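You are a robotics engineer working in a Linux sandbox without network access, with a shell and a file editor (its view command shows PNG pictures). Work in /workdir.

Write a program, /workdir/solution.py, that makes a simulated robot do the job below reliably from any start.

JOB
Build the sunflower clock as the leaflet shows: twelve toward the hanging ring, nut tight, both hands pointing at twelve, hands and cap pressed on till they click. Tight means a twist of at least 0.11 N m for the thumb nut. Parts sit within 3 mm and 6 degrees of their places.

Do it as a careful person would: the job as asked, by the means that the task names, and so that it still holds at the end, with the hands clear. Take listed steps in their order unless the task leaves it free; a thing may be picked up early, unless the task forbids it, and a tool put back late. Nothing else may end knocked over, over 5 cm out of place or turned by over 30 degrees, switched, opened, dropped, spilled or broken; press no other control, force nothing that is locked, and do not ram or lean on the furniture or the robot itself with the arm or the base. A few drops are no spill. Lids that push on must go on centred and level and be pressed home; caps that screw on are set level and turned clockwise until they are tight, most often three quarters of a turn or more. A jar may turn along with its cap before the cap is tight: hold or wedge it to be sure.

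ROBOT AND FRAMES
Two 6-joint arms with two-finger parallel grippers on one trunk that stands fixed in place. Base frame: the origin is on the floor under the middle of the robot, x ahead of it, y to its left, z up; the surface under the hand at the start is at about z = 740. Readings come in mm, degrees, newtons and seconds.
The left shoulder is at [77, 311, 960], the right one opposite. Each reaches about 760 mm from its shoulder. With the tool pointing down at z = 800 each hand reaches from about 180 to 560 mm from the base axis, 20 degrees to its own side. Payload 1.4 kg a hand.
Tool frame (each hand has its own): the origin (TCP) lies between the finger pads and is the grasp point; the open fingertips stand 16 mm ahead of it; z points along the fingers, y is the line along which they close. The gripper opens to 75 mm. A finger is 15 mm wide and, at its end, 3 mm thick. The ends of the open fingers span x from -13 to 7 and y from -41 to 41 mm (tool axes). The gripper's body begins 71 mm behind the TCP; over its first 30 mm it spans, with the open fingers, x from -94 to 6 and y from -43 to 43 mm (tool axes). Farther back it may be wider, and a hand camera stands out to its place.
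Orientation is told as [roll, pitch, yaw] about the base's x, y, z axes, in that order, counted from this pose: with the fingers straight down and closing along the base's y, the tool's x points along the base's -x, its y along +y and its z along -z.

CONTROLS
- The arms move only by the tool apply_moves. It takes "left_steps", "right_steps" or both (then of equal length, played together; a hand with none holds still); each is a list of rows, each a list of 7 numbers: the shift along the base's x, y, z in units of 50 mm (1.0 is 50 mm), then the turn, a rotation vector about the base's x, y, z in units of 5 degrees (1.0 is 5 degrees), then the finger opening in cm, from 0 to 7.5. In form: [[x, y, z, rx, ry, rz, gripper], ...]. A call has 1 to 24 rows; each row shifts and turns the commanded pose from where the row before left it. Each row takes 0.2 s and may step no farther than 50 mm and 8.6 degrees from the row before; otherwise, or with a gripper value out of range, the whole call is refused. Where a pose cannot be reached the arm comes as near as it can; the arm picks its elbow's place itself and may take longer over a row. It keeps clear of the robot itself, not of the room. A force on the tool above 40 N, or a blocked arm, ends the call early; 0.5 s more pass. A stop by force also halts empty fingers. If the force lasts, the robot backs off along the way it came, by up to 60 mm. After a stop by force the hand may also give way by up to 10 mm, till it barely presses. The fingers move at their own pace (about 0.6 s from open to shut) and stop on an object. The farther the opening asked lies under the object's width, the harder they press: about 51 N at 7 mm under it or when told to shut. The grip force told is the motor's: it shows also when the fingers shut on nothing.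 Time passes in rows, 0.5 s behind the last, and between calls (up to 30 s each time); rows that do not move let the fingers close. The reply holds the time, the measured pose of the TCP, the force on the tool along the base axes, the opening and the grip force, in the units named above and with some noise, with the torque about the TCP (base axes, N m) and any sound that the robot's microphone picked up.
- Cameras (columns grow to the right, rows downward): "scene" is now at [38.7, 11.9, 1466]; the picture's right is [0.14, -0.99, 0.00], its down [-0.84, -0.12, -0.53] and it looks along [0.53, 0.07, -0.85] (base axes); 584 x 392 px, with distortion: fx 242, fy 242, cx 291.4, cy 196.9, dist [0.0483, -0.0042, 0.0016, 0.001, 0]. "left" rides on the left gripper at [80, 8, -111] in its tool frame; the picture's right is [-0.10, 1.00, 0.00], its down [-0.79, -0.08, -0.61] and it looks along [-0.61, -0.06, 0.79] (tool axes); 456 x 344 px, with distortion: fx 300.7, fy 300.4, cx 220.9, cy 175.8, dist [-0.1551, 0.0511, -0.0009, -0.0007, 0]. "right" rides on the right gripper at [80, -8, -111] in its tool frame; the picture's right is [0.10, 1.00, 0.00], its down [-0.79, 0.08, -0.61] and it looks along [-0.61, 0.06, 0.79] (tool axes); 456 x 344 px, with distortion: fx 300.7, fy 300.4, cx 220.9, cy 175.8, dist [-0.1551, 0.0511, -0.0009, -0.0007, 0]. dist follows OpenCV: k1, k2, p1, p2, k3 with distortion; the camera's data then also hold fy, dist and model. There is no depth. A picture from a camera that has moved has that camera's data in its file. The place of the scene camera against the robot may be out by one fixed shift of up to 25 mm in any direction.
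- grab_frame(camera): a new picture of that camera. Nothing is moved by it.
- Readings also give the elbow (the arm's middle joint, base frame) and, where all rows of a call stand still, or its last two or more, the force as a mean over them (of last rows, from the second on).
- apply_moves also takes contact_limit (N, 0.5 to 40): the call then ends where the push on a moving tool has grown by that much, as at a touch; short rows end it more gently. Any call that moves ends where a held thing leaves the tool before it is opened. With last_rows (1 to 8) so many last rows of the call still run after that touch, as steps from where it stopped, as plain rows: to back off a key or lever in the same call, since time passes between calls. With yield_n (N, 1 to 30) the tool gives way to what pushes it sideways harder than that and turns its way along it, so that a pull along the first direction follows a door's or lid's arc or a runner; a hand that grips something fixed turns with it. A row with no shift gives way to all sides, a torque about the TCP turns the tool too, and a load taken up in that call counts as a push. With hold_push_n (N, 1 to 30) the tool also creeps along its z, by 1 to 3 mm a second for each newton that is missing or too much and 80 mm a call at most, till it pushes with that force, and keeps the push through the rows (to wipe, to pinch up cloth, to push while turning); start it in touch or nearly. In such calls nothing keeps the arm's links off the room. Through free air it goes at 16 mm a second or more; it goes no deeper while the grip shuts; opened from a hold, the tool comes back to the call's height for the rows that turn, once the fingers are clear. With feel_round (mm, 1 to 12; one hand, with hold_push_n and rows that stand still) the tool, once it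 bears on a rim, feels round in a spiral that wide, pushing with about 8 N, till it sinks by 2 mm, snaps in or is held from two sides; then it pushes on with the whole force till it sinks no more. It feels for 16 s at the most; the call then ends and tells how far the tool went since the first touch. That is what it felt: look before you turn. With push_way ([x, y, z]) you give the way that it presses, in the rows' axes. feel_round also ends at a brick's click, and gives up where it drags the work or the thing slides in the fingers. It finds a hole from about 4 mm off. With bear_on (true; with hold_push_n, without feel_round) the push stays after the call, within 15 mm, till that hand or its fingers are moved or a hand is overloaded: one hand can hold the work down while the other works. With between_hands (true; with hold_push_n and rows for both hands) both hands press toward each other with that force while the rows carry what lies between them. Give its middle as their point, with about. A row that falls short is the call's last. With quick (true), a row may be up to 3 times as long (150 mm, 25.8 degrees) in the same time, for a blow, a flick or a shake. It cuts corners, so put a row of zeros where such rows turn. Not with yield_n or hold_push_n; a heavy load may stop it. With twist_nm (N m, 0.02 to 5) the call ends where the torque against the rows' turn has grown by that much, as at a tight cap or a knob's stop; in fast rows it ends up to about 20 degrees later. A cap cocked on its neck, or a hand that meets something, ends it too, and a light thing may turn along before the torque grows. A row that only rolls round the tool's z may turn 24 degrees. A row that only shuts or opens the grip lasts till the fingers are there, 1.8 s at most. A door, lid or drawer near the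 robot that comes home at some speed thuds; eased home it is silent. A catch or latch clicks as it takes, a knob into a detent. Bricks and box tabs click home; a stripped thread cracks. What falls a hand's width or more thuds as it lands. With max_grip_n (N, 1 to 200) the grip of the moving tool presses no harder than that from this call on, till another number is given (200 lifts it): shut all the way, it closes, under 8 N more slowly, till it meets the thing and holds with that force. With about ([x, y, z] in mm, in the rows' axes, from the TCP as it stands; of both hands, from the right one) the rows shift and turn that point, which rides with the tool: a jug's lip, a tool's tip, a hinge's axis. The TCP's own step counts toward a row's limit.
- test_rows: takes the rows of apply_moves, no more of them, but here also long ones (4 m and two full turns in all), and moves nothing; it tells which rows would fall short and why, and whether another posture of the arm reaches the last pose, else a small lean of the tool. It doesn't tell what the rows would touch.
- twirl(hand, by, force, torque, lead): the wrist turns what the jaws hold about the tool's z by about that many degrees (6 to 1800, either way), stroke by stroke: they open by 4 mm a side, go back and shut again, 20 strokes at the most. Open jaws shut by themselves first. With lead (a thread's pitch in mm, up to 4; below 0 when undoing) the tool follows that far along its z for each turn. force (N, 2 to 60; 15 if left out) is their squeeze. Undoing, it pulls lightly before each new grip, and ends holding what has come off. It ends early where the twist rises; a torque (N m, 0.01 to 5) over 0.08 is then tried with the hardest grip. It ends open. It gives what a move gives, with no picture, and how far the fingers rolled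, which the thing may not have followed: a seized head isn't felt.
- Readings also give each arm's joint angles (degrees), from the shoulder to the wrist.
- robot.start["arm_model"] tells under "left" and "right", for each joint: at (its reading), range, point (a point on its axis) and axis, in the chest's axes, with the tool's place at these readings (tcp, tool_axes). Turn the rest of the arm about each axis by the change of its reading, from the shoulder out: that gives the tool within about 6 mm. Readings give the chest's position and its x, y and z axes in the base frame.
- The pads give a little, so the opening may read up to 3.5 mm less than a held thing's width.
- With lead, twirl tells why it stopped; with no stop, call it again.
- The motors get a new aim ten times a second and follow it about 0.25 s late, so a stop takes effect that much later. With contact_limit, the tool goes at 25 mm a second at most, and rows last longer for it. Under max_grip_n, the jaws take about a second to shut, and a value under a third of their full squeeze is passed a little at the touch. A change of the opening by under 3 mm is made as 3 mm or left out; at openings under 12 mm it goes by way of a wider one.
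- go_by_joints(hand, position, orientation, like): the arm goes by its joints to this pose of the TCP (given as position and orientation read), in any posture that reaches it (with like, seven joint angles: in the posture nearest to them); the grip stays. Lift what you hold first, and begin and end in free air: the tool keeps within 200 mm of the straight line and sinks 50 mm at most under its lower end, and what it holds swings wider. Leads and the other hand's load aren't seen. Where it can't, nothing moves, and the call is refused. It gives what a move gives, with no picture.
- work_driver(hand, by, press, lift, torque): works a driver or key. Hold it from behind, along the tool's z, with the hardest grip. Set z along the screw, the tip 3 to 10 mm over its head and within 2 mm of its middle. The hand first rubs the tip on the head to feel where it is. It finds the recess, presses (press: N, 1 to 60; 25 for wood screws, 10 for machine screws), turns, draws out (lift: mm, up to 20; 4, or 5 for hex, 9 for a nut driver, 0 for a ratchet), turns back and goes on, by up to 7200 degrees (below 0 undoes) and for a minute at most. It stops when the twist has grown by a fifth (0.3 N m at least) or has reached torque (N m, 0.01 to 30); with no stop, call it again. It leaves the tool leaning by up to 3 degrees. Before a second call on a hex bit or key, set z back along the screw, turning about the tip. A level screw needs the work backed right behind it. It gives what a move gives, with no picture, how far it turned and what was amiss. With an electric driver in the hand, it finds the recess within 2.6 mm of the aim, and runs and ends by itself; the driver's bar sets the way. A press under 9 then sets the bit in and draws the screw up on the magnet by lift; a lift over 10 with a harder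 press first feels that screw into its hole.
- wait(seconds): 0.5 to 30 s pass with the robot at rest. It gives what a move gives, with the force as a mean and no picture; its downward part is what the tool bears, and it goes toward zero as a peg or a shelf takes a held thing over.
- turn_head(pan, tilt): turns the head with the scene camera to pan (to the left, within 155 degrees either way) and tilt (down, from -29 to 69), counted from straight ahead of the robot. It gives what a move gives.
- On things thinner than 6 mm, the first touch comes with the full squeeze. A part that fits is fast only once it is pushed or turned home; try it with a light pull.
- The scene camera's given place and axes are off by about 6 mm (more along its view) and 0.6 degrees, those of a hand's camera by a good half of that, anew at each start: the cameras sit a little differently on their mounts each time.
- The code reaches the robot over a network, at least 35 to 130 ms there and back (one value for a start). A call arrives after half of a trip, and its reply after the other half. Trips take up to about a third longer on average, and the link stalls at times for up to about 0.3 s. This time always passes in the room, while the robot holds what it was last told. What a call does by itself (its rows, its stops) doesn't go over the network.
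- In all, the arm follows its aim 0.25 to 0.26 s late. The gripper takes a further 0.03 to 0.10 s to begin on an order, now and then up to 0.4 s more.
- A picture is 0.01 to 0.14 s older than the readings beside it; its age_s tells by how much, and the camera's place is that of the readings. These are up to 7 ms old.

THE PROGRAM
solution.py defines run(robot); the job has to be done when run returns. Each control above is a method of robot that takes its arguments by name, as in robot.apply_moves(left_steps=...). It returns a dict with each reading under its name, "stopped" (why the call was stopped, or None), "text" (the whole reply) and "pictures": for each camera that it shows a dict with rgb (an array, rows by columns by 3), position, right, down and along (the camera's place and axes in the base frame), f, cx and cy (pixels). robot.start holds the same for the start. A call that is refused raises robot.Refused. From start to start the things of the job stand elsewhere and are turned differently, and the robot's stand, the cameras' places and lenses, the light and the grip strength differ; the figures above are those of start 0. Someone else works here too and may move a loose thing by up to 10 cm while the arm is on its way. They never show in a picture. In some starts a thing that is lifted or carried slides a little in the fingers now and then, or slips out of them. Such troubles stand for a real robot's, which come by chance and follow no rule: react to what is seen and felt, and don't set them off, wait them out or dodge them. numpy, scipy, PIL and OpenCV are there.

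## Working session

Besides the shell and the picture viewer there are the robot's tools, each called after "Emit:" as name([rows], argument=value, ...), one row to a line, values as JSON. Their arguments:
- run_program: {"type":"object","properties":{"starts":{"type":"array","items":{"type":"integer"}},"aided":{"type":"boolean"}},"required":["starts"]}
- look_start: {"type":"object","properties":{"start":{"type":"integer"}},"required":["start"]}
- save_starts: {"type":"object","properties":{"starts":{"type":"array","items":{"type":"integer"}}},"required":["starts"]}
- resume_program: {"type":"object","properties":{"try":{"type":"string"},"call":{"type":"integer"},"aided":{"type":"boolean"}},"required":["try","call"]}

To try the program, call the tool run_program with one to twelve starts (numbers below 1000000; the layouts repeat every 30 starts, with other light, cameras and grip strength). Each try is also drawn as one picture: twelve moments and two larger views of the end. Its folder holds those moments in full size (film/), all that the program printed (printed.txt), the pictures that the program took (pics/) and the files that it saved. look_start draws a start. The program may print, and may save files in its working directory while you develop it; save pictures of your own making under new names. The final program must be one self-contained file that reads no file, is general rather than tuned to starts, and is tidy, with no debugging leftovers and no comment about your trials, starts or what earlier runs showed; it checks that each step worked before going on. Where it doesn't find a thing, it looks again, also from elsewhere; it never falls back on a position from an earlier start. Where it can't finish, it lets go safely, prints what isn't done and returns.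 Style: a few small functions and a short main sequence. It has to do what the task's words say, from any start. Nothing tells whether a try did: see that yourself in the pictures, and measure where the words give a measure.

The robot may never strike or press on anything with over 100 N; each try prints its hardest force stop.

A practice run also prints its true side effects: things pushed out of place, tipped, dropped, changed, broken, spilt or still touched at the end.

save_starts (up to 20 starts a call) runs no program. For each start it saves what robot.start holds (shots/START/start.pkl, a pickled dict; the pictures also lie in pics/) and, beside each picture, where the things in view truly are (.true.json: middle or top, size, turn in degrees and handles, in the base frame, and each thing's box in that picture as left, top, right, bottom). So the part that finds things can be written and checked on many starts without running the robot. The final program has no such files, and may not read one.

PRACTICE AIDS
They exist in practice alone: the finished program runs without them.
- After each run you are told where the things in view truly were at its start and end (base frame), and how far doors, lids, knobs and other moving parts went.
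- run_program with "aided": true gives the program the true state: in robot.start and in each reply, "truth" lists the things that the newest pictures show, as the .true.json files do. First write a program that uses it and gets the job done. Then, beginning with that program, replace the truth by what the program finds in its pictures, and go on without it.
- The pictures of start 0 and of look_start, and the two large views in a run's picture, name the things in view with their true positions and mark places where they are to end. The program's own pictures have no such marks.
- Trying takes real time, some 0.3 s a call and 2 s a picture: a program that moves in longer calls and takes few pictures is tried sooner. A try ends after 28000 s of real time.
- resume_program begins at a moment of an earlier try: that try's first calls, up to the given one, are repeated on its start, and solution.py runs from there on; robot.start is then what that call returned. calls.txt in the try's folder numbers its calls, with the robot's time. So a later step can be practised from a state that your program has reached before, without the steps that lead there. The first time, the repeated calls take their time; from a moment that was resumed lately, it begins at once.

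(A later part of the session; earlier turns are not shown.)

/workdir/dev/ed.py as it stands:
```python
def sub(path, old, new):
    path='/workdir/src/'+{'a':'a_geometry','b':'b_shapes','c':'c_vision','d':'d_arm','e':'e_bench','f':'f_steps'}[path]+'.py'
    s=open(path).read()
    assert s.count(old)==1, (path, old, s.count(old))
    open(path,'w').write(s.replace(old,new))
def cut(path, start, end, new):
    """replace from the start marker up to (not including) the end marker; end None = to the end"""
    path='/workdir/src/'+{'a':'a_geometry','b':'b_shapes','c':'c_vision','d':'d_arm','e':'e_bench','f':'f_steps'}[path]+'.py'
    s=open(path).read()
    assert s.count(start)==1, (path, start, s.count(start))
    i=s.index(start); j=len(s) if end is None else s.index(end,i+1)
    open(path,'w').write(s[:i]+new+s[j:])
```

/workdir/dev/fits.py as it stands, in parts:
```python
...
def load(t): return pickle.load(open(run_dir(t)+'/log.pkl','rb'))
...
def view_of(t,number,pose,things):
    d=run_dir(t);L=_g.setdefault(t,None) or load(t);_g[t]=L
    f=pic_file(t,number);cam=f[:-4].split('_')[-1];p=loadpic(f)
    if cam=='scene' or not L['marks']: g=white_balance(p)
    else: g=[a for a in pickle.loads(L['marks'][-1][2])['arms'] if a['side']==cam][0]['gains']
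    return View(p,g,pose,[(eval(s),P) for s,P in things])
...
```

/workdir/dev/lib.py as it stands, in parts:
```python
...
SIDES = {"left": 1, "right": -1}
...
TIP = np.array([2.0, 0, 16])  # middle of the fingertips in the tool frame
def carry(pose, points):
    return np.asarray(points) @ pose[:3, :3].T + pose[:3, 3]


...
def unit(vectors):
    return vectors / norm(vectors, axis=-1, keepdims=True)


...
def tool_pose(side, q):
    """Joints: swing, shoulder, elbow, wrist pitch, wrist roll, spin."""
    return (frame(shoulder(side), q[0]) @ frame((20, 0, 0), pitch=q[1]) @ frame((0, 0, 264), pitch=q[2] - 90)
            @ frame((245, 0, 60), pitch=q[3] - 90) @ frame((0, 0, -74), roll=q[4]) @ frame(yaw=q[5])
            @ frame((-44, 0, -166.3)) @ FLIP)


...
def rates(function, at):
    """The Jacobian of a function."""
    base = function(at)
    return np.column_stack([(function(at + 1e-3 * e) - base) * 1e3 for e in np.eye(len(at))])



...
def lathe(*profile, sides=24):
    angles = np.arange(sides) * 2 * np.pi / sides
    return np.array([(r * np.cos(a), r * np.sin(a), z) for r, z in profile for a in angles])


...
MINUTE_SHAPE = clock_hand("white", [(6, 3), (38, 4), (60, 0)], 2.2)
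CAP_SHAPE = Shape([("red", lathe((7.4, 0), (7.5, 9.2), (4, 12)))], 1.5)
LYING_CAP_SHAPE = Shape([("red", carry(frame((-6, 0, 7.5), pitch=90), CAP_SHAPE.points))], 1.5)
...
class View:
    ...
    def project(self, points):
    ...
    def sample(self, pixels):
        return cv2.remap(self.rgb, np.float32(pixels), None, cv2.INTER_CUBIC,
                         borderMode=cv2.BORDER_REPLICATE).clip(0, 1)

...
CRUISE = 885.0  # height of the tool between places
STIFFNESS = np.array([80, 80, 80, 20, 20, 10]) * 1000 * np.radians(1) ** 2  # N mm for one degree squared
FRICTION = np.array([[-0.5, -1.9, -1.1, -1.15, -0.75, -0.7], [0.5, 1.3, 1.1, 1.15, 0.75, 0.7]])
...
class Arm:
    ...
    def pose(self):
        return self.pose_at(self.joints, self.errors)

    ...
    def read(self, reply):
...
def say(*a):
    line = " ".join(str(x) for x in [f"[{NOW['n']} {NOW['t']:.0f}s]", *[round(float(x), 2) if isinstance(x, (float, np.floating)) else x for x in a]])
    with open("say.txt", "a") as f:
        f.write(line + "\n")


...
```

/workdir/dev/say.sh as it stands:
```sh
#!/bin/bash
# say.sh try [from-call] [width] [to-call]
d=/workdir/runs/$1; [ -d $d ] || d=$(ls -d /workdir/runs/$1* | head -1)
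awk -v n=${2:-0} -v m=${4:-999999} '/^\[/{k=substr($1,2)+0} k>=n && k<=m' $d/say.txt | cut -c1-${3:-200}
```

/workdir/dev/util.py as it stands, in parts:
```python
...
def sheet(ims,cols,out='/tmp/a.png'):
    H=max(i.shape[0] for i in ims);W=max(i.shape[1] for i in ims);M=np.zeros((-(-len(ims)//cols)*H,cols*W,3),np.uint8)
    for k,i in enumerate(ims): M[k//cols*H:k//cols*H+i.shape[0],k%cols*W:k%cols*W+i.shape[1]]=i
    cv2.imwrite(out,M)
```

```bash
cd /workdir/dev; cat > pushes.py <<'EOF'
import sys,pickle,glob,re
from lib import *
np.set_printoptions(precision=1,suppress=True,linewidth=200)
for d in sorted(glob.glob(f'/workdir/runs/{sys.argv[1]}*')):
    L={e[0]:e for e in pickle.load(open(d+'/log.pkl','rb'))['log']}
    rows=[(int(m[1]),int(m[2]),m[3]) for m in re.finditer(r'\[(\d+) \d+s\]    push (\d+) (\w+)',open(d+'/say.txt').read())]
    print(d)
    q0=None
    for n,f,c in rows:
        e=L[n]; side='left' if 'left_steps' in e[2] else 'right'; s=SIDES[side]
        def Q(n):
            a=L[n][3][side+'_joint angles']; return np.array([-s*a[0],a[1],a[3],a[4],s*(a[5]-90),s*a[6]])
        if f==4: q0=Q(n-1); P0=tool_pose(side,q0); print('  q0',q0)
        if q0 is None: continue
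        q=Q(n); P=tool_pose(side,q)
        rv=Rotation.from_matrix(P[:3,:3]@P0[:3,:3].T).as_rotvec(degrees=True)
        aim=e[4][0 if side=='left' else 1][0]
        print('  ',n,f,c[0],'dq',q-q0,'tip',carry(P,TIP)-carry(P0,TIP),'rot',rv,'lag',aim-q, 'F',e[3][side+'_wrist_force'])
        if f==0: q0=None
EOF
python3 pushes.py 039_start106 | head -60 | cut -c1-190; python3 pushes.py 039_start107| cut -c1-190
```

```text
/workdir/runs/039_start106
/workdir/runs/039_start107Traceback (most recent call last):
  File "/workdir/dev/pushes.py", line 13, in <module>
    if f==4: q0=Q(n-1); P0=tool_pose(side,q0); print('  q0',q0)
                ~^^^^^
  File "/workdir/dev/pushes.py", line 12, in Q
    a=L[n][3][side+'_joint angles']; return np.array([-s*a[0],a[1],a[3],a[4],s*(a[5]-90),s*a[6]])
      ~~~~~~~^^^^^^^^^^^^^^^^^^^^^^
KeyError: 'right_joint angles'
Traceback (most recent call last):
  File "/workdir/dev/pushes.py", line 13, in <module>
    if f==4: q0=Q(n-1); P0=tool_pose(side,q0); print('  q0',q0)
                ~^^^^^
  File "/workdir/dev/pushes.py", line 12, in Q
    a=L[n][3][side+'_joint angles']; return np.array([-s*a[0],a[1],a[3],a[4],s*(a[5]-90),s*a[6]])
      ~~~~~~~^^^^^^^^^^^^^^^^^^^^^^
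KeyError: 'right_joint angles'
```

```bash
cd /workdir/dev; sed -i 's/            a=L\[n\]\[3\]\[side/            while side+"_joint angles" not in L[n][3]: n-=1\n            a=L[n][3][side/' pushes.py; python3 pushes.py 039_start106 | sed -n '1,9p;34,70p' | cut -c1-190; python3 pushes.py 039_start107| cut -c1-190
```

```text
/workdir/runs/039_start106
  q0 [ 52.4  56.6  60.1  61.8 -18.  107.6]
   986 4 F dq [ 0.1  1.  -0.8  0.6  0.   0. ] tip [-1.2 -0.1 -5. ] rot [-0.6  0.5  0.1] lag [ 0.2  2.2  1.5  0.4  2.1 -0.1] F [-5.4, -7.4, 4.8]
   987 8 F dq [ 0.   1.2 -0.8  0.6 -0.3  0. ] tip [-0.2 -1.7 -6.2] rot [-1.   0.4 -0. ] lag [0.1 4.1 2.2 0.7 3.5 0.3] F [-4.0, -5.0, 11.2]
   988 12 F dq [ 0.3  1.4 -0.5  0.4 -1.3  0.1] tip [-0.6 -2.3 -7.4] rot [-1.8 -0.2  0.4] lag [-0.3  5.5  2.7  1.3  5.2  0.4] F [-0.6, 1.2, 14.6]
   989 16 F dq [ 0.6  1.6 -0.1  0.1 -2.5  0.1] tip [-0.5 -3.3 -8.7] rot [-2.8 -1.   0.7] lag [-0.4  6.9  3.3  1.6  6.6  0.8] F [-2.4, 1.0, 18.6]
   990 20 F dq [ 1.2  2.1  0.4 -0.1 -4.6  0.2] tip [ -1.4  -5.  -11.1] rot [-4.7 -2.2  1.4] lag [-0.6  8.   3.9  1.7  8.8  1. ] F [-1.6, 2.0, 21.2]
   991 24 F dq [ 2.1  2.9  0.8 -0.5 -8.1  0.2] tip [ -0.8  -6.3 -12.5] rot [-7.5 -4.6  2.3] lag [-0.9  9.   4.7  1.8 11.6  1.5] F [-2.9, 0.0, 24.3]
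   994 0 F dq [  2.7   3.    0.1  -0.9 -10.   -0.5] tip [ 2.1 -1.5 -6. ] rot [-7.5 -6.9  2.2] lag [-0.1  0.  -0.1  0.  -0.  -0. ] F [0.4, 0.5, 0.3]
  q0 [ 51.9  56.1  60.5  61.9 -16.1 109.2]
   1328 4 F dq [ 0.   0.4  0.  -0.1  0.1  0. ] tip [-0.6 -0.3 -3.5] rot [-0.2  0.3  0. ] lag [ 0.1  2.4  0.9  0.9  1.7 -0.1] F [-1.2, -1.8, 5.2]
   1329 8 F dq [ 0.   0.6  0.1 -0.1  0.1  0.1] tip [-1.2 -1.  -5.7] rot [-0.4  0.5  0.1] lag [-0.1  3.7  2.4  0.9  2.8  0.2] F [-1.9, -1.3, 8.9]
   1330 12 F dq [ 0.1  0.6  0.6 -0.7 -1.   0.1] tip [ 0.6 -2.4 -6. ] rot [-1.  -0.5  0.2] lag [-0.2  5.2  2.7  1.8  4.8  0.5] F [0.7, 1.6, 14.4]
   1331 16 T dq [ 0.7  0.5  2.2 -2.1 -3.   0.1] tip [-0.  -3.7 -8.6] rot [-2.3 -2.   0.7] lag [-0.7  6.8  2.5  2.8  6.9  0.7] F [-0.7, 3.4, 18.9]
   1332 0 T dq [ 0.8  0.2  2.1 -2.6 -3.5 -0.2] tip [ 2.4 -1.4 -4.5] rot [-1.9 -3.   0.5] lag [-0.2  0.3  0.1  0.5  0.5  0.3] F [-1.7, -2.8, 1.1]
  q0 [ 52.4  55.   60.   63.  -18.4 109.2]
   1391 4 F dq [ 0.   1.  -0.1 -0.2 -0.1  0.1] tip [-0.4 -0.9 -7.8] rot [-0.6  0.4  0.1] lag [ 0.2  2.1  1.   1.2  2.  -0.2] F [-1.8, -1.1, 3.3]
   1392 8 F dq [ 0.   1.3 -0.1 -0.2 -0.5  0.1] tip [ 0.  -2.2 -9.6] rot [-1.1  0.2  0.1] lag [0.  4.  2.4 0.9 3.3 0.3] F [-2.1, -1.5, 9.8]
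   1393 12 F dq [ 0.2  1.6  0.  -0.1 -1.3  0.2] tip [ -0.4  -3.4 -11.3] rot [-2.  -0.1  0.4] lag [-0.2  5.4  3.   1.2  4.8  0.4] F [-4.4, -3.5, 14.3]
   1394 16 F dq [ 0.7  1.7  0.8 -0.9 -3.1  0.2] tip [ -0.1  -3.8 -12.2] rot [-3.2 -1.5  0.8] lag [-0.5  7.   3.   2.2  6.9  0.8] F [-3.6, -1.6, 17.7]
   1395 20 F dq [ 1.3  2.2  1.4 -1.3 -5.3  0.2] tip [ -0.6  -5.4 -14.8] rot [-5.1 -2.8  1.4] lag [-0.6  7.9  3.9  1.9  8.7  1.2] F [-2.0, 0.4, 21.2]
   1396 24 F dq [ 2.2  2.8  2.3 -2.1 -8.7  0.3] tip [ -0.5  -6.7 -16.7] rot [-7.7 -5.1  2.4] lag [-0.9  9.1  4.4  2.4 11.4  1.3] F [-3.0, 1.1, 24.5]
   1399 0 F dq [  2.8   2.9   1.7  -2.7 -11.4  -0.5] tip [ 4.1 -2.9 -8.7] rot [-8.1 -8.2  2.1] lag [-0.   0.   0.   0.   0.   0.1] F [-1.2, -0.1, 1.2]
  q0 [ 51.9  55.   58.9  64.  -17.2 108.3]
   1442 4 F dq [ 0.   1.   0.1 -0.4  0.2  0.1] tip [-1.1 -0.5 -9.2] rot [-0.5  0.6  0.1] lag [ 0.2  2.1  0.7  1.3  1.5 -0.3] F [0.9, -0.6, 1.5]
   1443 8 F dq [-0.1  1.3  0.2 -0.6  0.1  0.1] tip [ -0.6  -1.6 -11.9] rot [-0.7  0.7 -0. ] lag [0.  3.9 2.  1.1 2.8 0.3] F [-0.6, -0.8, 9.3]
   1444 12 F dq [ 0.   1.4  0.6 -1.  -0.6  0.1] tip [  0.   -2.7 -13.3] rot [-1.2  0.2  0.1] lag [-0.2  5.5  2.5  1.7  4.4  0.4] F [-0.8, 0.4, 13.5]
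   1445 16 T dq [ 0.5  1.7  1.  -1.4 -2.   0.1] tip [ -0.6  -2.6 -15.2] rot [-2.3 -0.8  0.5] lag [-0.6  6.6  3.2  2.1  6.2  0.6] F [-2.4, 0.1, 18.9]
   1446 0 T dq [ 0.6  1.4  0.9 -1.7 -2.4  0. ] tip [  1.1  -0.7 -11.3] rot [-1.9 -1.5  0.5] lag [-0.2  0.3  0.1  0.3  0.4  0.1] F [-2.1, -2.6, 1.1]
  q0 [-34.4  40.6  77.6  45.1   2.4   1.6]
   1511 4 F dq [ 0.   0.1  0.   0.  -0.2  0. ] tip [-0.5 -0.4 -0.8] rot [-0.1  0.2 -0.1] lag [ 0.   2.6  1.1  0.7  0.1 -0. ] F [-0.5, 0.3, 6.2]
   1512 8 F dq [ 0.   0.2  0.1  0.  -0.3  0. ] tip [-1.3 -0.2 -2.1] rot [-0.1  0.4 -0.1] lag [ 0.   3.7  2.   1.2 -0.1  0.1] F [0.3, -0.7, 10.1]
   1513 12 F dq [-0.1  0.3  0.1  0.  -0.3  0. ] tip [-2.  -0.8 -2.8] rot [-0.   0.5 -0.2] lag [ 0.1  5.   2.9  1.8 -0.3  0.2] F [0.0, 1.0, 15.2]
   1514 16 T dq [-0.1  0.4  0.4 -0.4 -0.4  0. ] tip [-2.2 -1.  -4.8] rot [-0.1  0.5 -0.2] lag [-0.   6.3  3.3  2.4 -0.3  0.2] F [1.0, -1.4, 19.3]
   1515 0 T dq [ 0.   0.   0.2 -0.4 -0.2 -0.1] tip [ 0.3 -0.8 -0.8] rot [-0.2 -0.1 -0.2] lag [-0.   0.4  0.2 -0.  -0.2  0.1] F [-1.1, 2.5, 0.5]
/workdir/runs/039_start107
  q0 [ 52.9  53.3  63.7  57.  -19.4 110.4]
   975 4 F dq [ 0.   0.3  0.3 -0.4  0.2  0. ] tip [-0.8 -0.1 -4.2] rot [-0.   0.3  0. ] lag [0.  2.  2.  0.7 1.7 0.1] F [1.1, 1.2, 4.1]
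   976 8 T dq [ 0.   1.4  0.5 -1.2  0.2  0.1] tip [ -1.   -0.4 -14.2] rot [-0.5  0.6  0.1] lag [ 0.   3.1  1.9  2.5  3.  -0. ] F [0.2, 0.3, 6.2]
   977 0 T dq [ 0.   1.3  0.4 -1.5 -0.2  0.1] tip [  1.    0.4 -11.9] rot [-0.3 -0.   0.1] lag [0.  0.1 0.1 0.3 0.4 0. ] F [0.1, 0.7, 0.3]
  q0 [ 52.9  53.8  60.9  59.8 -19.5 108.5]
   1029 4 F dq [ 0.1  0.2  1.6 -2.   0.2  0. ] tip [-1.2  0.8 -8.7] rot [0.3 0.  0.1] lag [-0.1  2.   0.9  2.3  1.5  0. ] F [1.0, 0.4, 2.8]
   1030 8 F dq [ 0.1  0.4  1.7 -2.1  0.3  0. ] tip [ -1.7   0.6 -11.1] rot [0.2 0.2 0.1] lag [-0.   4.1  2.2  1.7  2.7  0. ] F [-0.3, 0.2, 8.8]
   1031 12 T dq [ 0.3  0.5  2.3 -2.6 -0.8  0. ] tip [ -1.4  -1.  -12.6] rot [-0.6 -0.5  0.2] lag [-0.2  5.6  2.4  2.6  5.   0.1] F [-0.5, -0.8, 13.4]
   1032 0 T dq [ 0.4  0.4  2.1 -2.9 -1.3  0.1] tip [ 0.5  0.8 -9.6] rot [-0.5 -1.3  0.4] lag [-0.1  0.2  0.2  0.3  0.5 -0.1] F [-1.7, -2.0, 0.6]
  q0 [-33.1  47.8  64.7  57.    1.2   3.8]
   1100 4 F dq [0.  0.3 0.1 0.  0.  0.1] tip [-1.   0.6 -2.8] rot [0.2 0.3 0.1] lag [ 0.   2.2  1.2 -0.   0.  -0.1] F [1.4, -1.5, 6.5]
   1101 8 F dq [0.  0.4 0.1 0.  0.  0.1] tip [-1.2  0.7 -3.5] rot [0.3 0.4 0.1] lag [-0.   3.8  1.8 -0.1 -0.   0. ] F [-1.9, 0.9, 10.4]
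   1102 12 F dq [-0.1  0.5  0.2  0.  -0.1  0.1] tip [-2.4  0.1 -4.8] rot [ 0.3  0.6 -0. ] lag [ 0.1  5.   2.5 -0.1  0.1  0.1] F [0.1, 0.2, 13.9]
   1103 16 F dq [ 0.   0.5  0.3  0.  -0.1  0.1] tip [-2.4  1.1 -5.2] rot [0.3 0.7 0.1] lag [-0.   6.4  3.1 -0.2 -0.   0.1] F [-1.6, 1.7, 17.9]
   1104 20 T dq [ 0.   0.7  0.3 -0.2 -0.1  0. ] tip [-2.   0.9 -6.7] rot [ 0.4  0.7 -0. ] lag [-0.   7.5  3.9 -0.1 -0.   0.2] F [-4.0, 1.3, 21.7]
   1105 0 T dq [ 0.   0.5 -0.1  0.  -0.1  0.1] tip [-0.7 -0.  -3.5] rot [0.1 0.4 0.1] lag [-0.   0.2  0.4 -0.2 -0.  -0.1] F [-1.8, 2.0, -0.1]
```

```bash
cd /workdir/dev; cat > stiff.py <<'EOF'
import sys,pickle,glob,re
from lib import *
np.set_printoptions(precision=2,suppress=True,linewidth=200)
X=[];Y=[];Z=[]
for d in sorted(glob.glob(f'/workdir/runs/039*')):
    L={e[0]:e for e in pickle.load(open(d+'/log.pkl','rb'))['log']}
    rows=[(int(m[1]),int(m[2]),m[3]) for m in re.finditer(r'\[(\d+) \d+s\]    push (\d+) (\w+)',open(d+'/say.txt').read())]
    for n,f,c in rows:
        if f<8: continue
        e=L[n]; side='left' if 'left_steps' in e[2] else 'right'; s=SIDES[side]
        a=e[3][side+'_joint angles']; q=np.array([-s*a[0],a[1],a[3],a[4],s*(a[5]-90),s*a[6]])
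        aim=e[4][0 if side=='left' else 1][0]
        P=tool_pose(side,q)
        J=rates(lambda x: np.r_[tool_pose(side,x)[:3,3]/1000, Rotation.from_matrix(tool_pose(side,x)[:3,:3]@P[:3,:3].T).as_rotvec()],q)*180/np.pi
        W=np.r_[e[3][side+'_wrist_force'],e[3][side+'_ft_torque']]
        X.append(np.radians(aim-q)); Y.append(-J.T@W); Z.append(-J[2]*f)
X,Y,Z=map(np.array,(X,Y,Z))
for i in range(6):
    k=(X[:,i]@Y[:,i])/(X[:,i]@X[:,i]); print(i,'K',round(k,1),'res',np.std(Y[:,i]-k*X[:,i]).round(3),'range',np.degrees(X[:,i]).min().round(1),np.degrees(X[:,i]).max().round(1))
o=np.argsort(X[:,4])
for j in o[::8]: print(np.degrees(X[j,3:5]),Y[j,3:5],Z[j,3:5])
EOF
python3 stiff.py
```

```text
0 K 98.7 res 0.363 range -1.0 0.6
1 K 73.1 res 0.621 range 3.1 9.1
2 K 75.2 res 0.83 range 1.5 4.8
3 K 5.6 res 0.51 range -1.4 2.8
4 K 12.3 res 0.13 range -8.6 11.7
5 K 12.1 res 0.09 range -0.3 1.9
[ 1.63 -8.65] [ 0.01 -1.93] [ 0.29 -2.25]
[ 0.83 -0.66] [ 1.02 -0.04] [ 0.06 -0.13]
[ 1.79 -0.32] [ 0.18 -0.18] [ 0.3  -0.06]
[ 1.09 -0.01] [0.2  0.19] [ 0.14 -0.  ]
[0.29 0.13] [-0.72  0.13] [0.05 0.03]
[1.   0.27] [0.78 0.1 ] [0.12 0.05]
[0.06 0.44] [0.61 0.11] [-0.04  0.08]
[1.2  2.93] [0.48 0.71] [0.2  0.69]
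[0.9  3.21] [-0.71  0.86] [0.14 0.75]
[1.09 3.47] [-0.09  0.86] [0.15 0.74]
[1.96 4.57] [0.06 0.99] [0.32 1.15]
[2.14 4.88] [0.3  1.16] [0.33 1.17]
[1.49 5.09] [0.39 1.14] [0.25 1.12]
[1.84 6.05] [-0.01  1.33] [0.32 1.53]
[1.69 6.42] [0.47 1.32] [0.25 1.6 ]
[2.83 6.87] [1.05 1.34] [0.29 1.5 ]
[2.2  8.28] [0.45 1.71] [0.39 1.96]
[ 2.76 10.62] [0.71 1.95] [0.31 2.54]
```

```bash
cd /workdir/dev; python3 - <<'EOF'
from ed import *
sub('d','[80, 80, 80, 20, 20, 10]','[80, 80, 80, 20, 12, 12]')
EOF
./say.sh 039_start111 1040 190 | grep -v "edge\|errors\|   push\|sight \|\] lift\|\] set_down\|free_hand" | cut -c1-175 | head -120
```

```text
[1049 1316s]   lower -> True
[1053 1322s]    >> apply_moves heard: snap
[1054 1324s] mount  R [ 0.  0. 50.  0.]
[1056 1326s] press_on  cap [ 0.  0. 59.  0.]
[1056 1326s] fetch  cap[447.3 554.6 739.    0.2] [450.7  49.6 832.8   1.9]
[1062 1340s]   located top[443.1 552.  738.5  30.1] tilt 0.01 true [444.0, 550.0, 746.0] -27.0 tilt 180
[1065 1347s]   located top[442.8 552.  740.    0.1] tilt 0.02 true [444.0, 550.0, 746.0] -27.0 tilt 180
[1065 1347s]   -> move L tool[443.1 547.9 755.6  90.1] lean 22 to[445.  479.4 749.  -90. ]
[1075 1359s]   picked at [ 2.9  0.7 -1.5] w 13.6 F [-5.9 -3.9  8.4]
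[1076 1359s]   hold [ 3.4 -0.3 16.6] d [ 2.7 -0.3  0.5 -0.3 -0.6  1.5] share 0.88 at [443.8 554.4 737.7  31.4] tilt 0.7 true [446.0, 550.0, 746.0] -27.0 tilt 180
[1087 1382s]   located cap[445.  482.6 749.3  -0.1] tilt 0.04 true [446.0, 481.0, 755.0] -149.0 tilt 180
[1090 1388s]   located top[443.1 483.7 749.4   0.9] tilt 0.02 true [446.0, 481.0, 755.0] -149.0 tilt 180
[1093 1395s]   located top[444.7 482.5 748.9  -0.3] tilt 0.02 true [446.0, 481.0, 755.0] -149.0 tilt 180
[1093 1395s]   -> move L tool[442.1 479.7 766.6  75.9] lean 22 to[445.  479.4 749.  -90. ]
[1102 1406s]   picked at [-0.5  2.3 -2.5] w 14.0 F [-5.  -1.7  9.5]
[1103 1406s]   hold [ 2.8 -0.5 16.6] d [-0.2  1.7  0.7  0.  -0.1  0.1] share 1.0 at [444.3 485.6 746.7   0.8] tilt 0.22 true [445.0, 482.0, 755.0] -149.0 tilt 179
[1113 1427s]   located cap[445.6 480.5 749.5  -0.1] tilt 0.05 true [446.0, 479.0, 755.0] 120.0 tilt 180
[1116 1434s]   located top[444.2 481.7 749.2   0.6] tilt 0.02 true [446.0, 479.0, 755.0] 120.0 tilt 180
[1119 1440s]   located top[445.6 480.4 749.1  -0.1] tilt 0.02 true [446.0, 479.0, 755.0] 120.0 tilt 180
[1119 1440s]   -> move L tool[443.1 477.7 766.3  75.6] lean 22 to[445.  479.4 749.  -90. ]
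[1129 1452s]   picked at [ 0.1  2.6 -2. ] w 13.6 F [-4.6 -2.8  9.2]
[1130 1452s]   hold [ 2.8 -0.3 16.4] d [ 0.3  2.   0.9  0.1  0.1 -0.4] share 1.0 at [443.8 483.2 746.9   0. ] tilt 0.33 true [445.0, 479.0, 755.0] 121.0 tilt 180
[1141 1475s]   located cap[443.9 480.6 749.3   0.2] tilt 0.04 true [444.0, 479.0, 755.0] 31.0 tilt 180
[1144 1481s]   located top[441.6 481.5 749.5  29.7] tilt 0.04 true [444.0, 479.0, 755.0] 31.0 tilt 180
[1147 1488s]   located top[441.8 482.6 748.7   0. ] tilt 0.03 true [444.0, 479.0, 755.0] 31.0 tilt 180
[1147 1488s]   -> move L tool[438.  483.6 766.7 -30.4] lean 22 to[445.  479.4 749.  150. ]
[1157 1500s]   picked at [ 6.2  0.5 -1.8] w 13.6 F [-4.2 -2.8  8.2]
[1158 1500s]   hold [ 2.9 -0.4 16.4] d [ 5.6  0.9  0.9  0.  -0.  -0.1] share 1.0 at [448.3 482.7 746.2  29.5] tilt 0.07 true [447.0, 484.0, 755.0] 34.0 tilt 180
[1169 1524s]   located top[446.6 479.5 747.5   0.8] tilt 0.03 true [448.0, 477.0, 755.0] 155.0 tilt 180
[1172 1532s]   located top[447.  479.1 748.2   0.8] tilt 0.04 true [448.0, 477.0, 755.0] 155.0 tilt 180
[1172 1532s]   -> move L tool[445.6 475.5 764.6  75.8] lean 22 to[445.  479.4 749.  -90. ]
[1183 1545s]   picked at [ 2.3  2.2 -0.7] w 13.6 F [-4.2 -2.1  7.5]
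[1184 1545s]   hold [ 3.9 -0.3 16.4] d [ 2.1  0.6  0.5  0.1  0.5 -1.2] share 0.95 at [448.2 480.6 746.8  -0.4] tilt 0.67 true [449.0, 477.0, 755.0] 154.0 tilt 180
[1195 1567s]   located cap[443.9 480.1 749.2   0.4] tilt 0.05 true [445.0, 478.0, 755.0] 64.0 tilt 180
[1198 1573s]   located top[441.9 480.9 749.5  -0.4] tilt 0.02 true [445.0, 478.0, 755.0] 64.0 tilt 180
[1201 1579s]   located top[443.9 479.8 748.9  -0.8] tilt 0.01 true [445.0, 478.0, 755.0] 64.0 tilt 180
[1201 1579s]   -> move L tool[440.8 476.9 766.6  74.6] lean 22 to[445.  479.4 749.  -90. ]
[1213 1593s]   picked at [ 2.2  1.  -1.8] w 13.6 F [-5.6 -1.7  9.1]
[1214 1593s]   hold [ 2.6 -0.5 16.8] d [ 2.6  0.6  0.5 -0.1 -0.5  1.2] share 0.88 at [444.7 480.7 746.6   0.7] tilt 0.42 true [445.0, 478.0, 755.0] 63.0 tilt 180
[1225 1615s]   located top[445.2 480.8 749.3   0. ] tilt 0.05 true [446.0, 479.0, 755.0] -28.0 tilt 180
[1225 1615s]   -> move L tool[444.1 476.8 766.4  75. ] lean 22 to[445.  479.4 749.  -90. ]
[1236 1629s]   picked at [ 4.1  1.  -2. ] w 13.6 F [-4.8 -3.2  8.9]
[1237 1629s]   hold [ 2.5 -0.3 16.7] d [ 4.4  0.7  0.7  0.2  0.6 -1.4] share 1.0 at [448.2 482.1 746.6  -1.5] tilt 0.73 true [449.0, 478.0, 755.0] -31.0 tilt 178
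[1244 1643s]   MISSED in fetch the cap can't be brought to its place
[1248 1648s] press_on  cap [ 0.  0. 59.  0.]
[1248 1648s] fetch  top[445.5 479.3 746.7 -90.1] [450.7  49.6 832.8   1.9]
[1251 1655s]   located cap[443.6 481.6 749.5   0. ] tilt 0.05 true [444.0, 480.0, 755.0] -119.0 tilt 180
[1254 1661s]   located top[441.5 482.5 749.2   0.3] tilt 0.04 true [444.0, 480.0, 755.0] -119.0 tilt 180
[1254 1661s]   -> move L tool[439.5 478.9 766.3  60.2] lean 22 to[445.  479.4 749.  -90. ]
[1262 1673s]   picked at [ 0.5  2.4 -1.6] w 14.0 F [-4.3 -0.5  8.1]
[1263 1673s]   hold [ 2.8 -0.4 16.5] d [ 0.6  1.8  0.7 -0.1 -0.2  0.6] share 0.95 at [443.2 482.  747.    0.8] tilt 0.18 true [443.0, 481.0, 755.0] -119.0 tilt 180
[1274 1695s]   located cap[445.8 481.5 749.2  -0.1] tilt 0.04 true [447.0, 479.0, 755.0] 150.0 tilt 180
[1277 1702s]   located top[444.4 482.3 749.6  -0.7] tilt 0.03 true [447.0, 479.0, 755.0] 150.0 tilt 180
[1277 1702s]   -> move L tool[442.3 478.7 766.7  59.3] lean 22 to[445.  479.4 749.  -90. ]
[1287 1715s]   picked at [-1.9  3.4 -2.3] w 14.0 F [-6.8 -2.   8.9]
[1288 1715s]   hold [ 2.2 -0.6 16.6] d [-1.3  3.1  0.8 -0.3 -0.6  1.7] share 0.97 at [443.8 483.1 746.7   1. ] tilt 0.53 true [444.0, 482.0, 755.0] 150.0 tilt 179
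[1299 1737s]   located cap[444.1 479.5 749.3   0.2] tilt 0.04 true [445.0, 478.0, 755.0] 59.0 tilt 180
[1302 1744s]   located top[442.2 480.6 749.3  -0.5] tilt 0.01 true [445.0, 478.0, 755.0] 59.0 tilt 180
[1302 1744s]   -> move L tool[440.1 477.  766.4  59.5] lean 22 to[445.  479.4 749.  -90. ]
[1312 1757s]   picked at [-5.8 -0.3 -1.9] w 14.0 F [-5.2 -1.6  7.3]
[1313 1757s]   hold [-3.4 -0.4 18.3] d [-2.5  4.6  1.1 -0.9 -1.7  5.3] share 0.92 at [440.5 482.8 747.2   4.8] tilt 1.76 true [440.0, 481.0, 756.0] 59.0 tilt 179
[1324 1780s]   located cap[445.7 480.9 749.2   0.1] tilt 0.04 true [446.0, 479.0, 755.0] -35.0 tilt 180
[1327 1786s]   located top[444.1 482.2 749.1  -0.6] tilt 0.01 true [446.0, 479.0, 755.0] -35.0 tilt 180
[1327 1786s]   -> move L tool[442.  478.7 766.3  59.4] lean 22 to[445.  479.4 749.  -90. ]
[1336 1798s]   picked at [-2.8  2.3 -2.1] w 14.0 F [-7.3 -2.1 10.3]
[1337 1798s]   hold [ 0.9 -0.4 17.1] d [-1.7  3.2  0.8 -0.6 -1.2  3.6] share 1.0 at [443.6 483.1 746.6   3. ] tilt 1.31 true [443.0, 482.0, 755.0] -36.0 tilt 180
[1348 1821s]   located cap[444.8 480.9 749.   -0.1] tilt 0.05 true [446.0, 479.0, 755.0] -129.0 tilt 180
[1351 1828s]   located top[443.4 482.3 749.6  30.7] tilt 0.04 true [446.0, 479.0, 755.0] -129.0 tilt 180
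[1354 1834s]   located top[444.1 482.6 748.5  30.8] tilt 0.06 true [446.0, 479.0, 755.0] -129.0 tilt 180
[1354 1834s]   -> move L tool[439.7 484.3 766.7 -29.3] lean 22 to[445.  479.4 749.  150. ]
[1363 1845s]   picked at [ 5.7  0.6 -1.8] w 13.6 F [-4.  -2.1  8.4]
[1364 1845s]   hold [ 2.3 -0.7 16.5] d [ 5.1  0.3  1.  -0.5  0.9  2.4] share 0.94 at [449.5 482.8 746.7  32.9] tilt 1.04 true [449.0, 484.0, 755.0] -131.0 tilt 178
[1375 1867s]   located cap[444.5 480.4 747.6  -0.7] tilt 0.02 true [446.0, 477.0, 755.0] -14.0 tilt 180
[1378 1874s]   located top[444.9 478.7 748.4  29.7] tilt 0.03 true [446.0, 477.0, 755.0] -14.0 tilt 180
[1381 1880s]   located top[444.4 479.8 747.8  29.6] tilt 0.06 true [446.0, 477.0, 755.0] -14.0 tilt 180
[1381 1880s]   -> move L tool[441.3 480.8 765.5 -30.3] lean 22 to[445.  479.4 749.  150. ]
[1390 1891s]   picked at [ 6.4  1.3 -1. ] w 13.6 F [-2.4 -1.8  6.9]
[1391 1891s]   hold [ 3.2 -0.6 16.6] d [ 5.4  1.8  0.5  0.  -0.1 -0.2] share 0.91 at [449.9 481.7 746.2  29.4] tilt 0.14 true [449.0, 482.0, 755.0] -14.0 tilt 179
[1402 1914s]   located top[445.7 479.2 746.1 150.5] tilt 0.01 true [447.0, 477.0, 755.0] 107.0 tilt 180
[1402 1914s]   -> move L tool[439.3 482.8 762.9 -29.5] lean 34 to[448.4 473.5 755.2 -60. ]
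[1411 1925s]   picked at [-2.2 -2.5  1.1] w 14.0 F [-5.  -2.3  5.6]
[1412 1925s]   hold [ 4.5 -0.2 16.7] d [-0.6 -2.2  0.4 -1.   0.  -1.4] share 0.69 at [449.4 478.1 746.1 148.9] tilt 1.02 true [448.0, 478.0, 755.0] 108.0 tilt 179
[1419 1940s]   MISSED in fetch the cap can't be brought to its place
[1423 1945s] press_on  cap [ 0.  0. 59.  0.]
[1423 1945s] fetch  top[449.7 474.6 751.9 -62.7] [450.7  49.6 832.8   1.9]
[1426 1950s]   located side[449.  477.9 749.7 -61. ] tilt 0.02 true [450.0, 479.0, 756.0] -149.0 tilt 90
[1426 1950s]   -> move L tool[452.6 471.5 766.5 119. ] lean 34 to[448.4 473.5 755.2 -60. ]
[1435 1961s]   picked at [-0.3  1.1  0.8] w 13.6 F [-4.2 -1.5  6.6]
[1436 1961s]   hold [ 4.1  0.3 17.8] d [ 0.4  0.8 -0.3 -0.8  0.  -1.2] share 0.65 at [448.4 479.5 746.4 -62. ] tilt 0.89 true [450.0, 480.0, 756.0] -150.0 tilt 90
[1445 1979s]   located cap[448.2 481.3 751.2 -60.3] tilt 0.05 true [448.0, 484.0, 755.0] 159.0 tilt 0
[1448 1986s]   located cap[444.9 486.7 747.7  -0.4] tilt 0.04 true [448.0, 484.0, 755.0] 159.0 tilt 0
[1448 1986s]   -> set L tool[447.5 480.9 768.   29.7] lean 10 to[450.7  49.6 832.8 -28.1]
[1457 1996s]   picked at [ 2.8 -3.6 -3.7] w 13.6 F [-5.2 -2.9  7.6]
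[1458 1996s]   hold [ 2.8 -0.1 16.3] d [ 2.1 -3.7  0.2 -0.3 -0.   1.9] share 0.91 at [447.  483.9 745.7  31.6] tilt 0.28 true [450.0, 481.0, 755.0] 158.0 tilt 1
[1459 1998s] approach  L [  0.  -0.  59. -30.]
[1462 2003s]   hold [ 2.8  0.  16.5] d [ 0.1  0.1 -0.2  0.   0.  -0. ] share 0.83 at [449.6  44.  862.6 -28.6] tilt 2.4 true [448.0, 44.0, 869.0] 97.0 tilt 3
[1462 2003s]   clock [449.8  47.7 772.6   1.7] d [-0.8 -1.6 -1.3  0.1  0.1 -0.2] tilt 0.15 share 0.85 true [461.0, 48.0, 794.0] -88.0 tilt 0
[1462 2003s]   dial None clock [449.8  47.7 772.6   1.7]
[1462 2003s]   located clock back[449.9  47.7 772.6   1.7] tilt 0.12 true [461.0, 48.0, 794.0] -88.0 tilt 0
[1463 2005s] insert  L [  0.  -0.  59. -30.] ((7 0.40))
[1486 2020s]   lower -> True
[1490 2025s]    >> apply_moves heard: snap
[1491 2026s] mount  L [  0.  -0.  59. -30.]
[1493 2030s] strays 
[1496 2034s]   clock [449.5  47.7 773.3   1.6] d [-0.4  0.1  0.5  0.   0.2 -0. ] tilt 0.35 share 0.79 true [461.0, 48.0, 794.0] -88.0 tilt 0
[1496 2034s]   seated True petal [ 0.4 -0.6 -0.1 -0.7  0.6 -1.3] share 1.0 TRUE [-1.6 -1.7  0. ] yaw -2 tilt 0
[1496 2034s]   seated True petal [-0.4 -0.5 -0.2 -0.5  0.3 -0.2] share 1.0 TRUE [-0.5 -1.5  0. ] yaw -2 tilt 0
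[1496 2034s]   seated True petal [ 0.8 -0.3  0.1  0.5  0.   0. ] share 0.95 TRUE [-0.3 -1.   0. ] yaw -0 tilt 0
[1496 2034s]   seated True petal [ 0.3  0.8 -0.3  1.5  0.4  1. ] share 1.0 TRUE [-1.2  0.7  0. ] yaw 2 tilt 0
[1496 2034s]   seated True petal [ 0.7  0.6 -0.2  0.4  0.6  1. ] share 0.99 TRUE [-0.5  0.7  0. ] yaw 2 tilt 0
[1496 2034s]   seated True petal [ 0.3  0.1 -0.3  0.8  0.7  0.3] share 1.0 TRUE [0.4 0.7 0. ] yaw 0 tilt 0
[1496 2034s]   seated True petal [-0.3  0.2  0.1 -0.   0.4  1.1] share 1.0 TRUE [0.2 0.5 0. ] yaw 0 tilt 0
[1496 2034s]   seated True petal [-1.1 -0.5 -0.4 -1.   0.5 -1.3] share 0.98 TRUE [-0.1 -1.8  0. ] yaw -2 tilt 0
[1496 2034s]   seated True face [ 1.1 -0.4 -0.9 -0.   0.1 -0.2] share 0.95 TRUE [-0.  -0.6 -0. ] yaw 0 tilt 0
[1496 2034s]   seated True hour hand [ 0.7 -0.5  0.2 -0.1  0.3 -0.3] share 0.9 TRUE [-0.5 -0.1  0.8] yaw 0 tilt 0
[1496 2034s]   seated True minute hand [-0.2  0.1 -0.1  0.3  1.1 -1.3] share 1.0 TRUE [-0.5 -0.5  0.5] yaw 0 tilt 0
[1496 2034s]   seated True cap [ 0.6  0.3  0.2  0.3 -0.2 -0. ] share 0.95 TRUE [ 0.3 -0.5  1. ] yaw -144 tilt 0
```

```bash
cd /workdir/dev; cat fits.py | head -50; cat st.py; ls ../runs/039_start111/pics | sed -n '1,5p'
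```

```text
"""fits.py try [n ...|a-b] [shape=NAME] [s=2] [cols=3] [crop=0] : overlay of the last fit(s) in each picture"""
import sys,glob;sys.path.insert(0,'/workdir/dev')
from util import *
import lib
from lib import *
def run_dir(t): return (glob.glob(f'/workdir/runs/{t}') or glob.glob(f'/workdir/runs/{t}*'))[0]
def load(t): return pickle.load(open(run_dir(t)+'/log.pkl','rb'))
_g={}
def pic_file(t,number):
    d=run_dir(t);L=_g.setdefault(t,None) or load(t);_g[t]=L
    ns=[l[0] for l in L['log'] if l[1]=='grab_frame']
    fs=sorted(glob.glob(f'{d}/pics/*.png'),key=lambda f:int(f.split('/')[-1].split('_')[0]))[-len(ns):]
    return fs[ns.index(number)]
def view_of(t,number,pose,things):
    d=run_dir(t);L=_g.setdefault(t,None) or load(t);_g[t]=L
    f=pic_file(t,number);cam=f[:-4].split('_')[-1];p=loadpic(f)
    if cam=='scene' or not L['marks']: g=white_balance(p)
    else: g=[a for a in pickle.loads(L['marks'][-1][2])['arms'] if a['side']==cam][0]['gains']
    return View(p,g,pose,[(eval(s),P) for s,P in things])
if __name__=='__main__':
    t=sys.argv[1];opt=dict(s='2',cols='3',crop='0',shape='',all='');ns=[]
    for a in sys.argv[2:]:
        if '=' in a: k,v=a.split('=');opt[k]=v
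        elif '-' in a: ns+=range(int(a.split('-')[0]),int(a.split('-')[1])+1)
        else: ns.append(int(a))
    F=[f for f in load(t)['fits'] if (not ns or f['n'] in ns) and opt['shape'] in f['shape']]
    if not opt['all']:
        best={}
        for f in F:
            k=f['n'],f['shape']
            if k not in best or f['share']>best[k]['share'] or 'chosen' in f: best[k]=f
        F=list(best.values())
    ims=[]
    for f in F:
        v=view_of(t,*f['views'][0]);im=draw(v,eval(f['shape']),f['pose'],float(opt['s']),crop=int(opt['crop']))
        if v.rgb.shape[0]==344: im=im[::-1,::-1].copy()
        cv2.putText(im,f"{f['n']} {f['shape']} {f['share']:.2f}",(4,16),0,.55,(255,0,255),2);ims.append(im)
    sheet(ims,int(opt['cols']));print(len(ims))
import sys;sys.path.insert(0,'/workdir/dev')
from fits import *
def bench_at(t,n=None,name=None):
    M=load(t)['marks']
    m=[m for m in M if (n is None or m[0]==n) and (name is None or m[1]==name)][-1]
    return restore(m[2],None)
000_left.json
000_left.png
000_right.json
000_right.png
000_scene.json
```

```bash
cd /workdir/dev; cat > capsee.py <<'EOF'
from st import *
import re
ims=[]
for t,ns in (('039_start111',(1062,1065,1087,1090,1113,1169,1225,1251,1445,1448)),):
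    F=load(t)['fits']
    for n in ns:
        f=max([f for f in F if f['n']==n and f['shape']=='CAP_SHAPE'],key=lambda f:f['share'])
        v=view_of(t,*f['views'][0]); pose=f['pose']
        red = v.sample(v.project(carry(pose, [lathe((radius, 12)) for radius in (1, 2, 3, 4)])))[..., 0]
        c=v.project(carry(pose,(0,0,8))).astype(int)
        im=(v.rgb[max(c[1]-25,0):c[1]+25,max(c[0]-25,0):c[0]+25]*255).astype(np.uint8)[::-1,::-1]
        im=cv2.resize(im,(300,300),interpolation=cv2.INTER_CUBIC)
        ray=unit(pose[:3,3]-v.eye)
        cv2.putText(im,f"{n} {red.min()/np.percentile(red,75):.2f} el{np.degrees(np.arcsin(-ray[2])):.0f}",(4,16),0,.55,(255,0,255),2);ims.append(im)
sheet(ims,5)
EOF
python3 capsee.py
```

```text
(no output)
```

View /tmp/a.png

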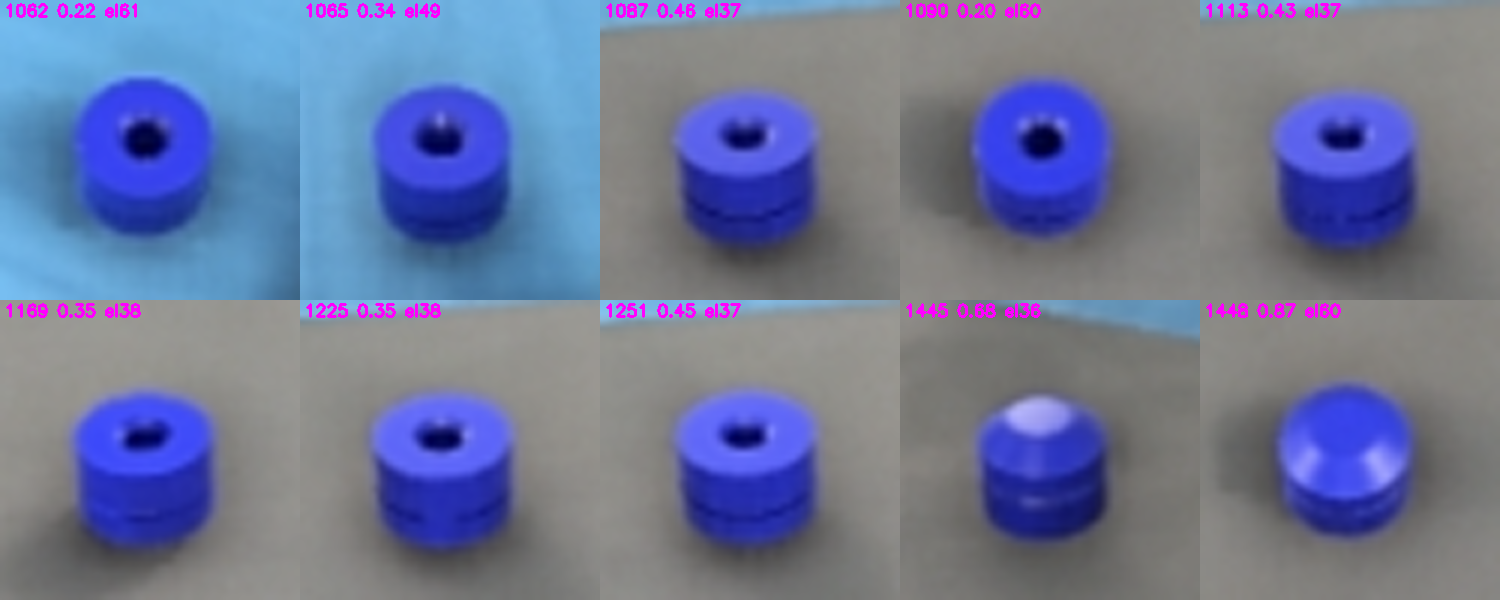

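```bash
cd /workdir/dev; cat > capsee2.py <<'EOF'
from st import *
import re,os
rows=[]
for d in sorted(glob.glob('/workdir/runs/03[4-9]*')):
    t=os.path.basename(d)
    if not os.path.exists(d+'/say.txt'): continue
    ms=re.findall(r'\[(\d+) \d+s\]   located (cap|top)\[.*true .* tilt (\d+)',open(d+'/say.txt').read())
    if not ms: continue
    try: F=load(t)['fits']
    except Exception as e: continue
    for n,k,tl in ms:
        n=int(n);tl=int(tl)
        fs=[f for f in F if f['n']==n and f['shape']=='CAP_SHAPE']
        if not fs or 20<tl<160: continue
        f=max(fs,key=lambda f:f['share'])
        try: v=view_of(t,*f['views'][0])
        except Exception: continue
        pose=f['pose']
        S=lambda rs,z=12: v.sample(v.project(carry(pose, [lathe((radius, z)) for radius in rs])))
        red=S((1,2,3,4))[...,0]; r2=S((0.5,1,1.5,2,2.5,3))[...,0]; 
        ray=unit(pose[:3,3]-v.eye)
        rows.append((tl>90,red.min()/np.percentile(red,75),r2.min()/np.percentile(red,75),r2.min()/np.median(S((4,5))[...,0]),np.degrees(np.arcsin(-ray[2])),norm(pose[:3,3]-v.eye),t,n))
for top in (True,False):
    R=np.array([r[1:6] for r in rows if r[0]==top]); print(top,len(R)); print(np.percentile(R,(0,5,50,95,100),axis=0).round(2).tolist())
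for r in sorted([r for r in rows if not r[0]],key=lambda r:r[1])[:5]: print(r)
EOF
python3 capsee2.py
```

```text
True 38
[[0.13, 0.12, 0.12, 36.85, 206.39], [0.16, 0.14, 0.14, 37.05, 206.79], [0.27, 0.29, 0.31, 49.14, 213.52], [0.45, 0.65, 0.79, 59.96, 218.81], [0.46, 0.68, 0.83, 60.71, 222.76]]
False 45
[[0.68, 0.83, 0.91, 36.5, 202.01], [0.75, 0.89, 0.93, 39.94, 206.66], [0.86, 0.94, 0.97, 59.88, 214.9], [0.93, 0.96, 1.05, 78.68, 222.6], [0.95, 0.97, 1.19, 81.52, 225.38]]
(False, np.float32(0.6830841), np.float32(0.8935712), np.float32(1.1736616), np.float64(36.497678091535924), np.float64(222.70077442463412), '039_start111', 1445)
(False, np.float32(0.6975262), np.float32(0.89860165), np.float32(1.1860901), np.float64(38.099575901866466), np.float64(215.70761814952613), '039_start94', 1136)
(False, np.float32(0.74652785), np.float32(0.8291907), np.float32(1.003489), np.float64(59.154523495399474), np.float64(212.2075253915546), '035_start6', 877)
(False, np.float32(0.7807781), np.float32(0.86347896), np.float32(1.0065069), np.float64(59.610639613321666), np.float64(215.82055796488612), '035_start6', 50)
(False, np.float32(0.80511814), np.float32(0.9447736), np.float32(1.0088655), np.float64(36.884067172880236), np.float64(211.6841498380968), '039_start98', 1124)
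```

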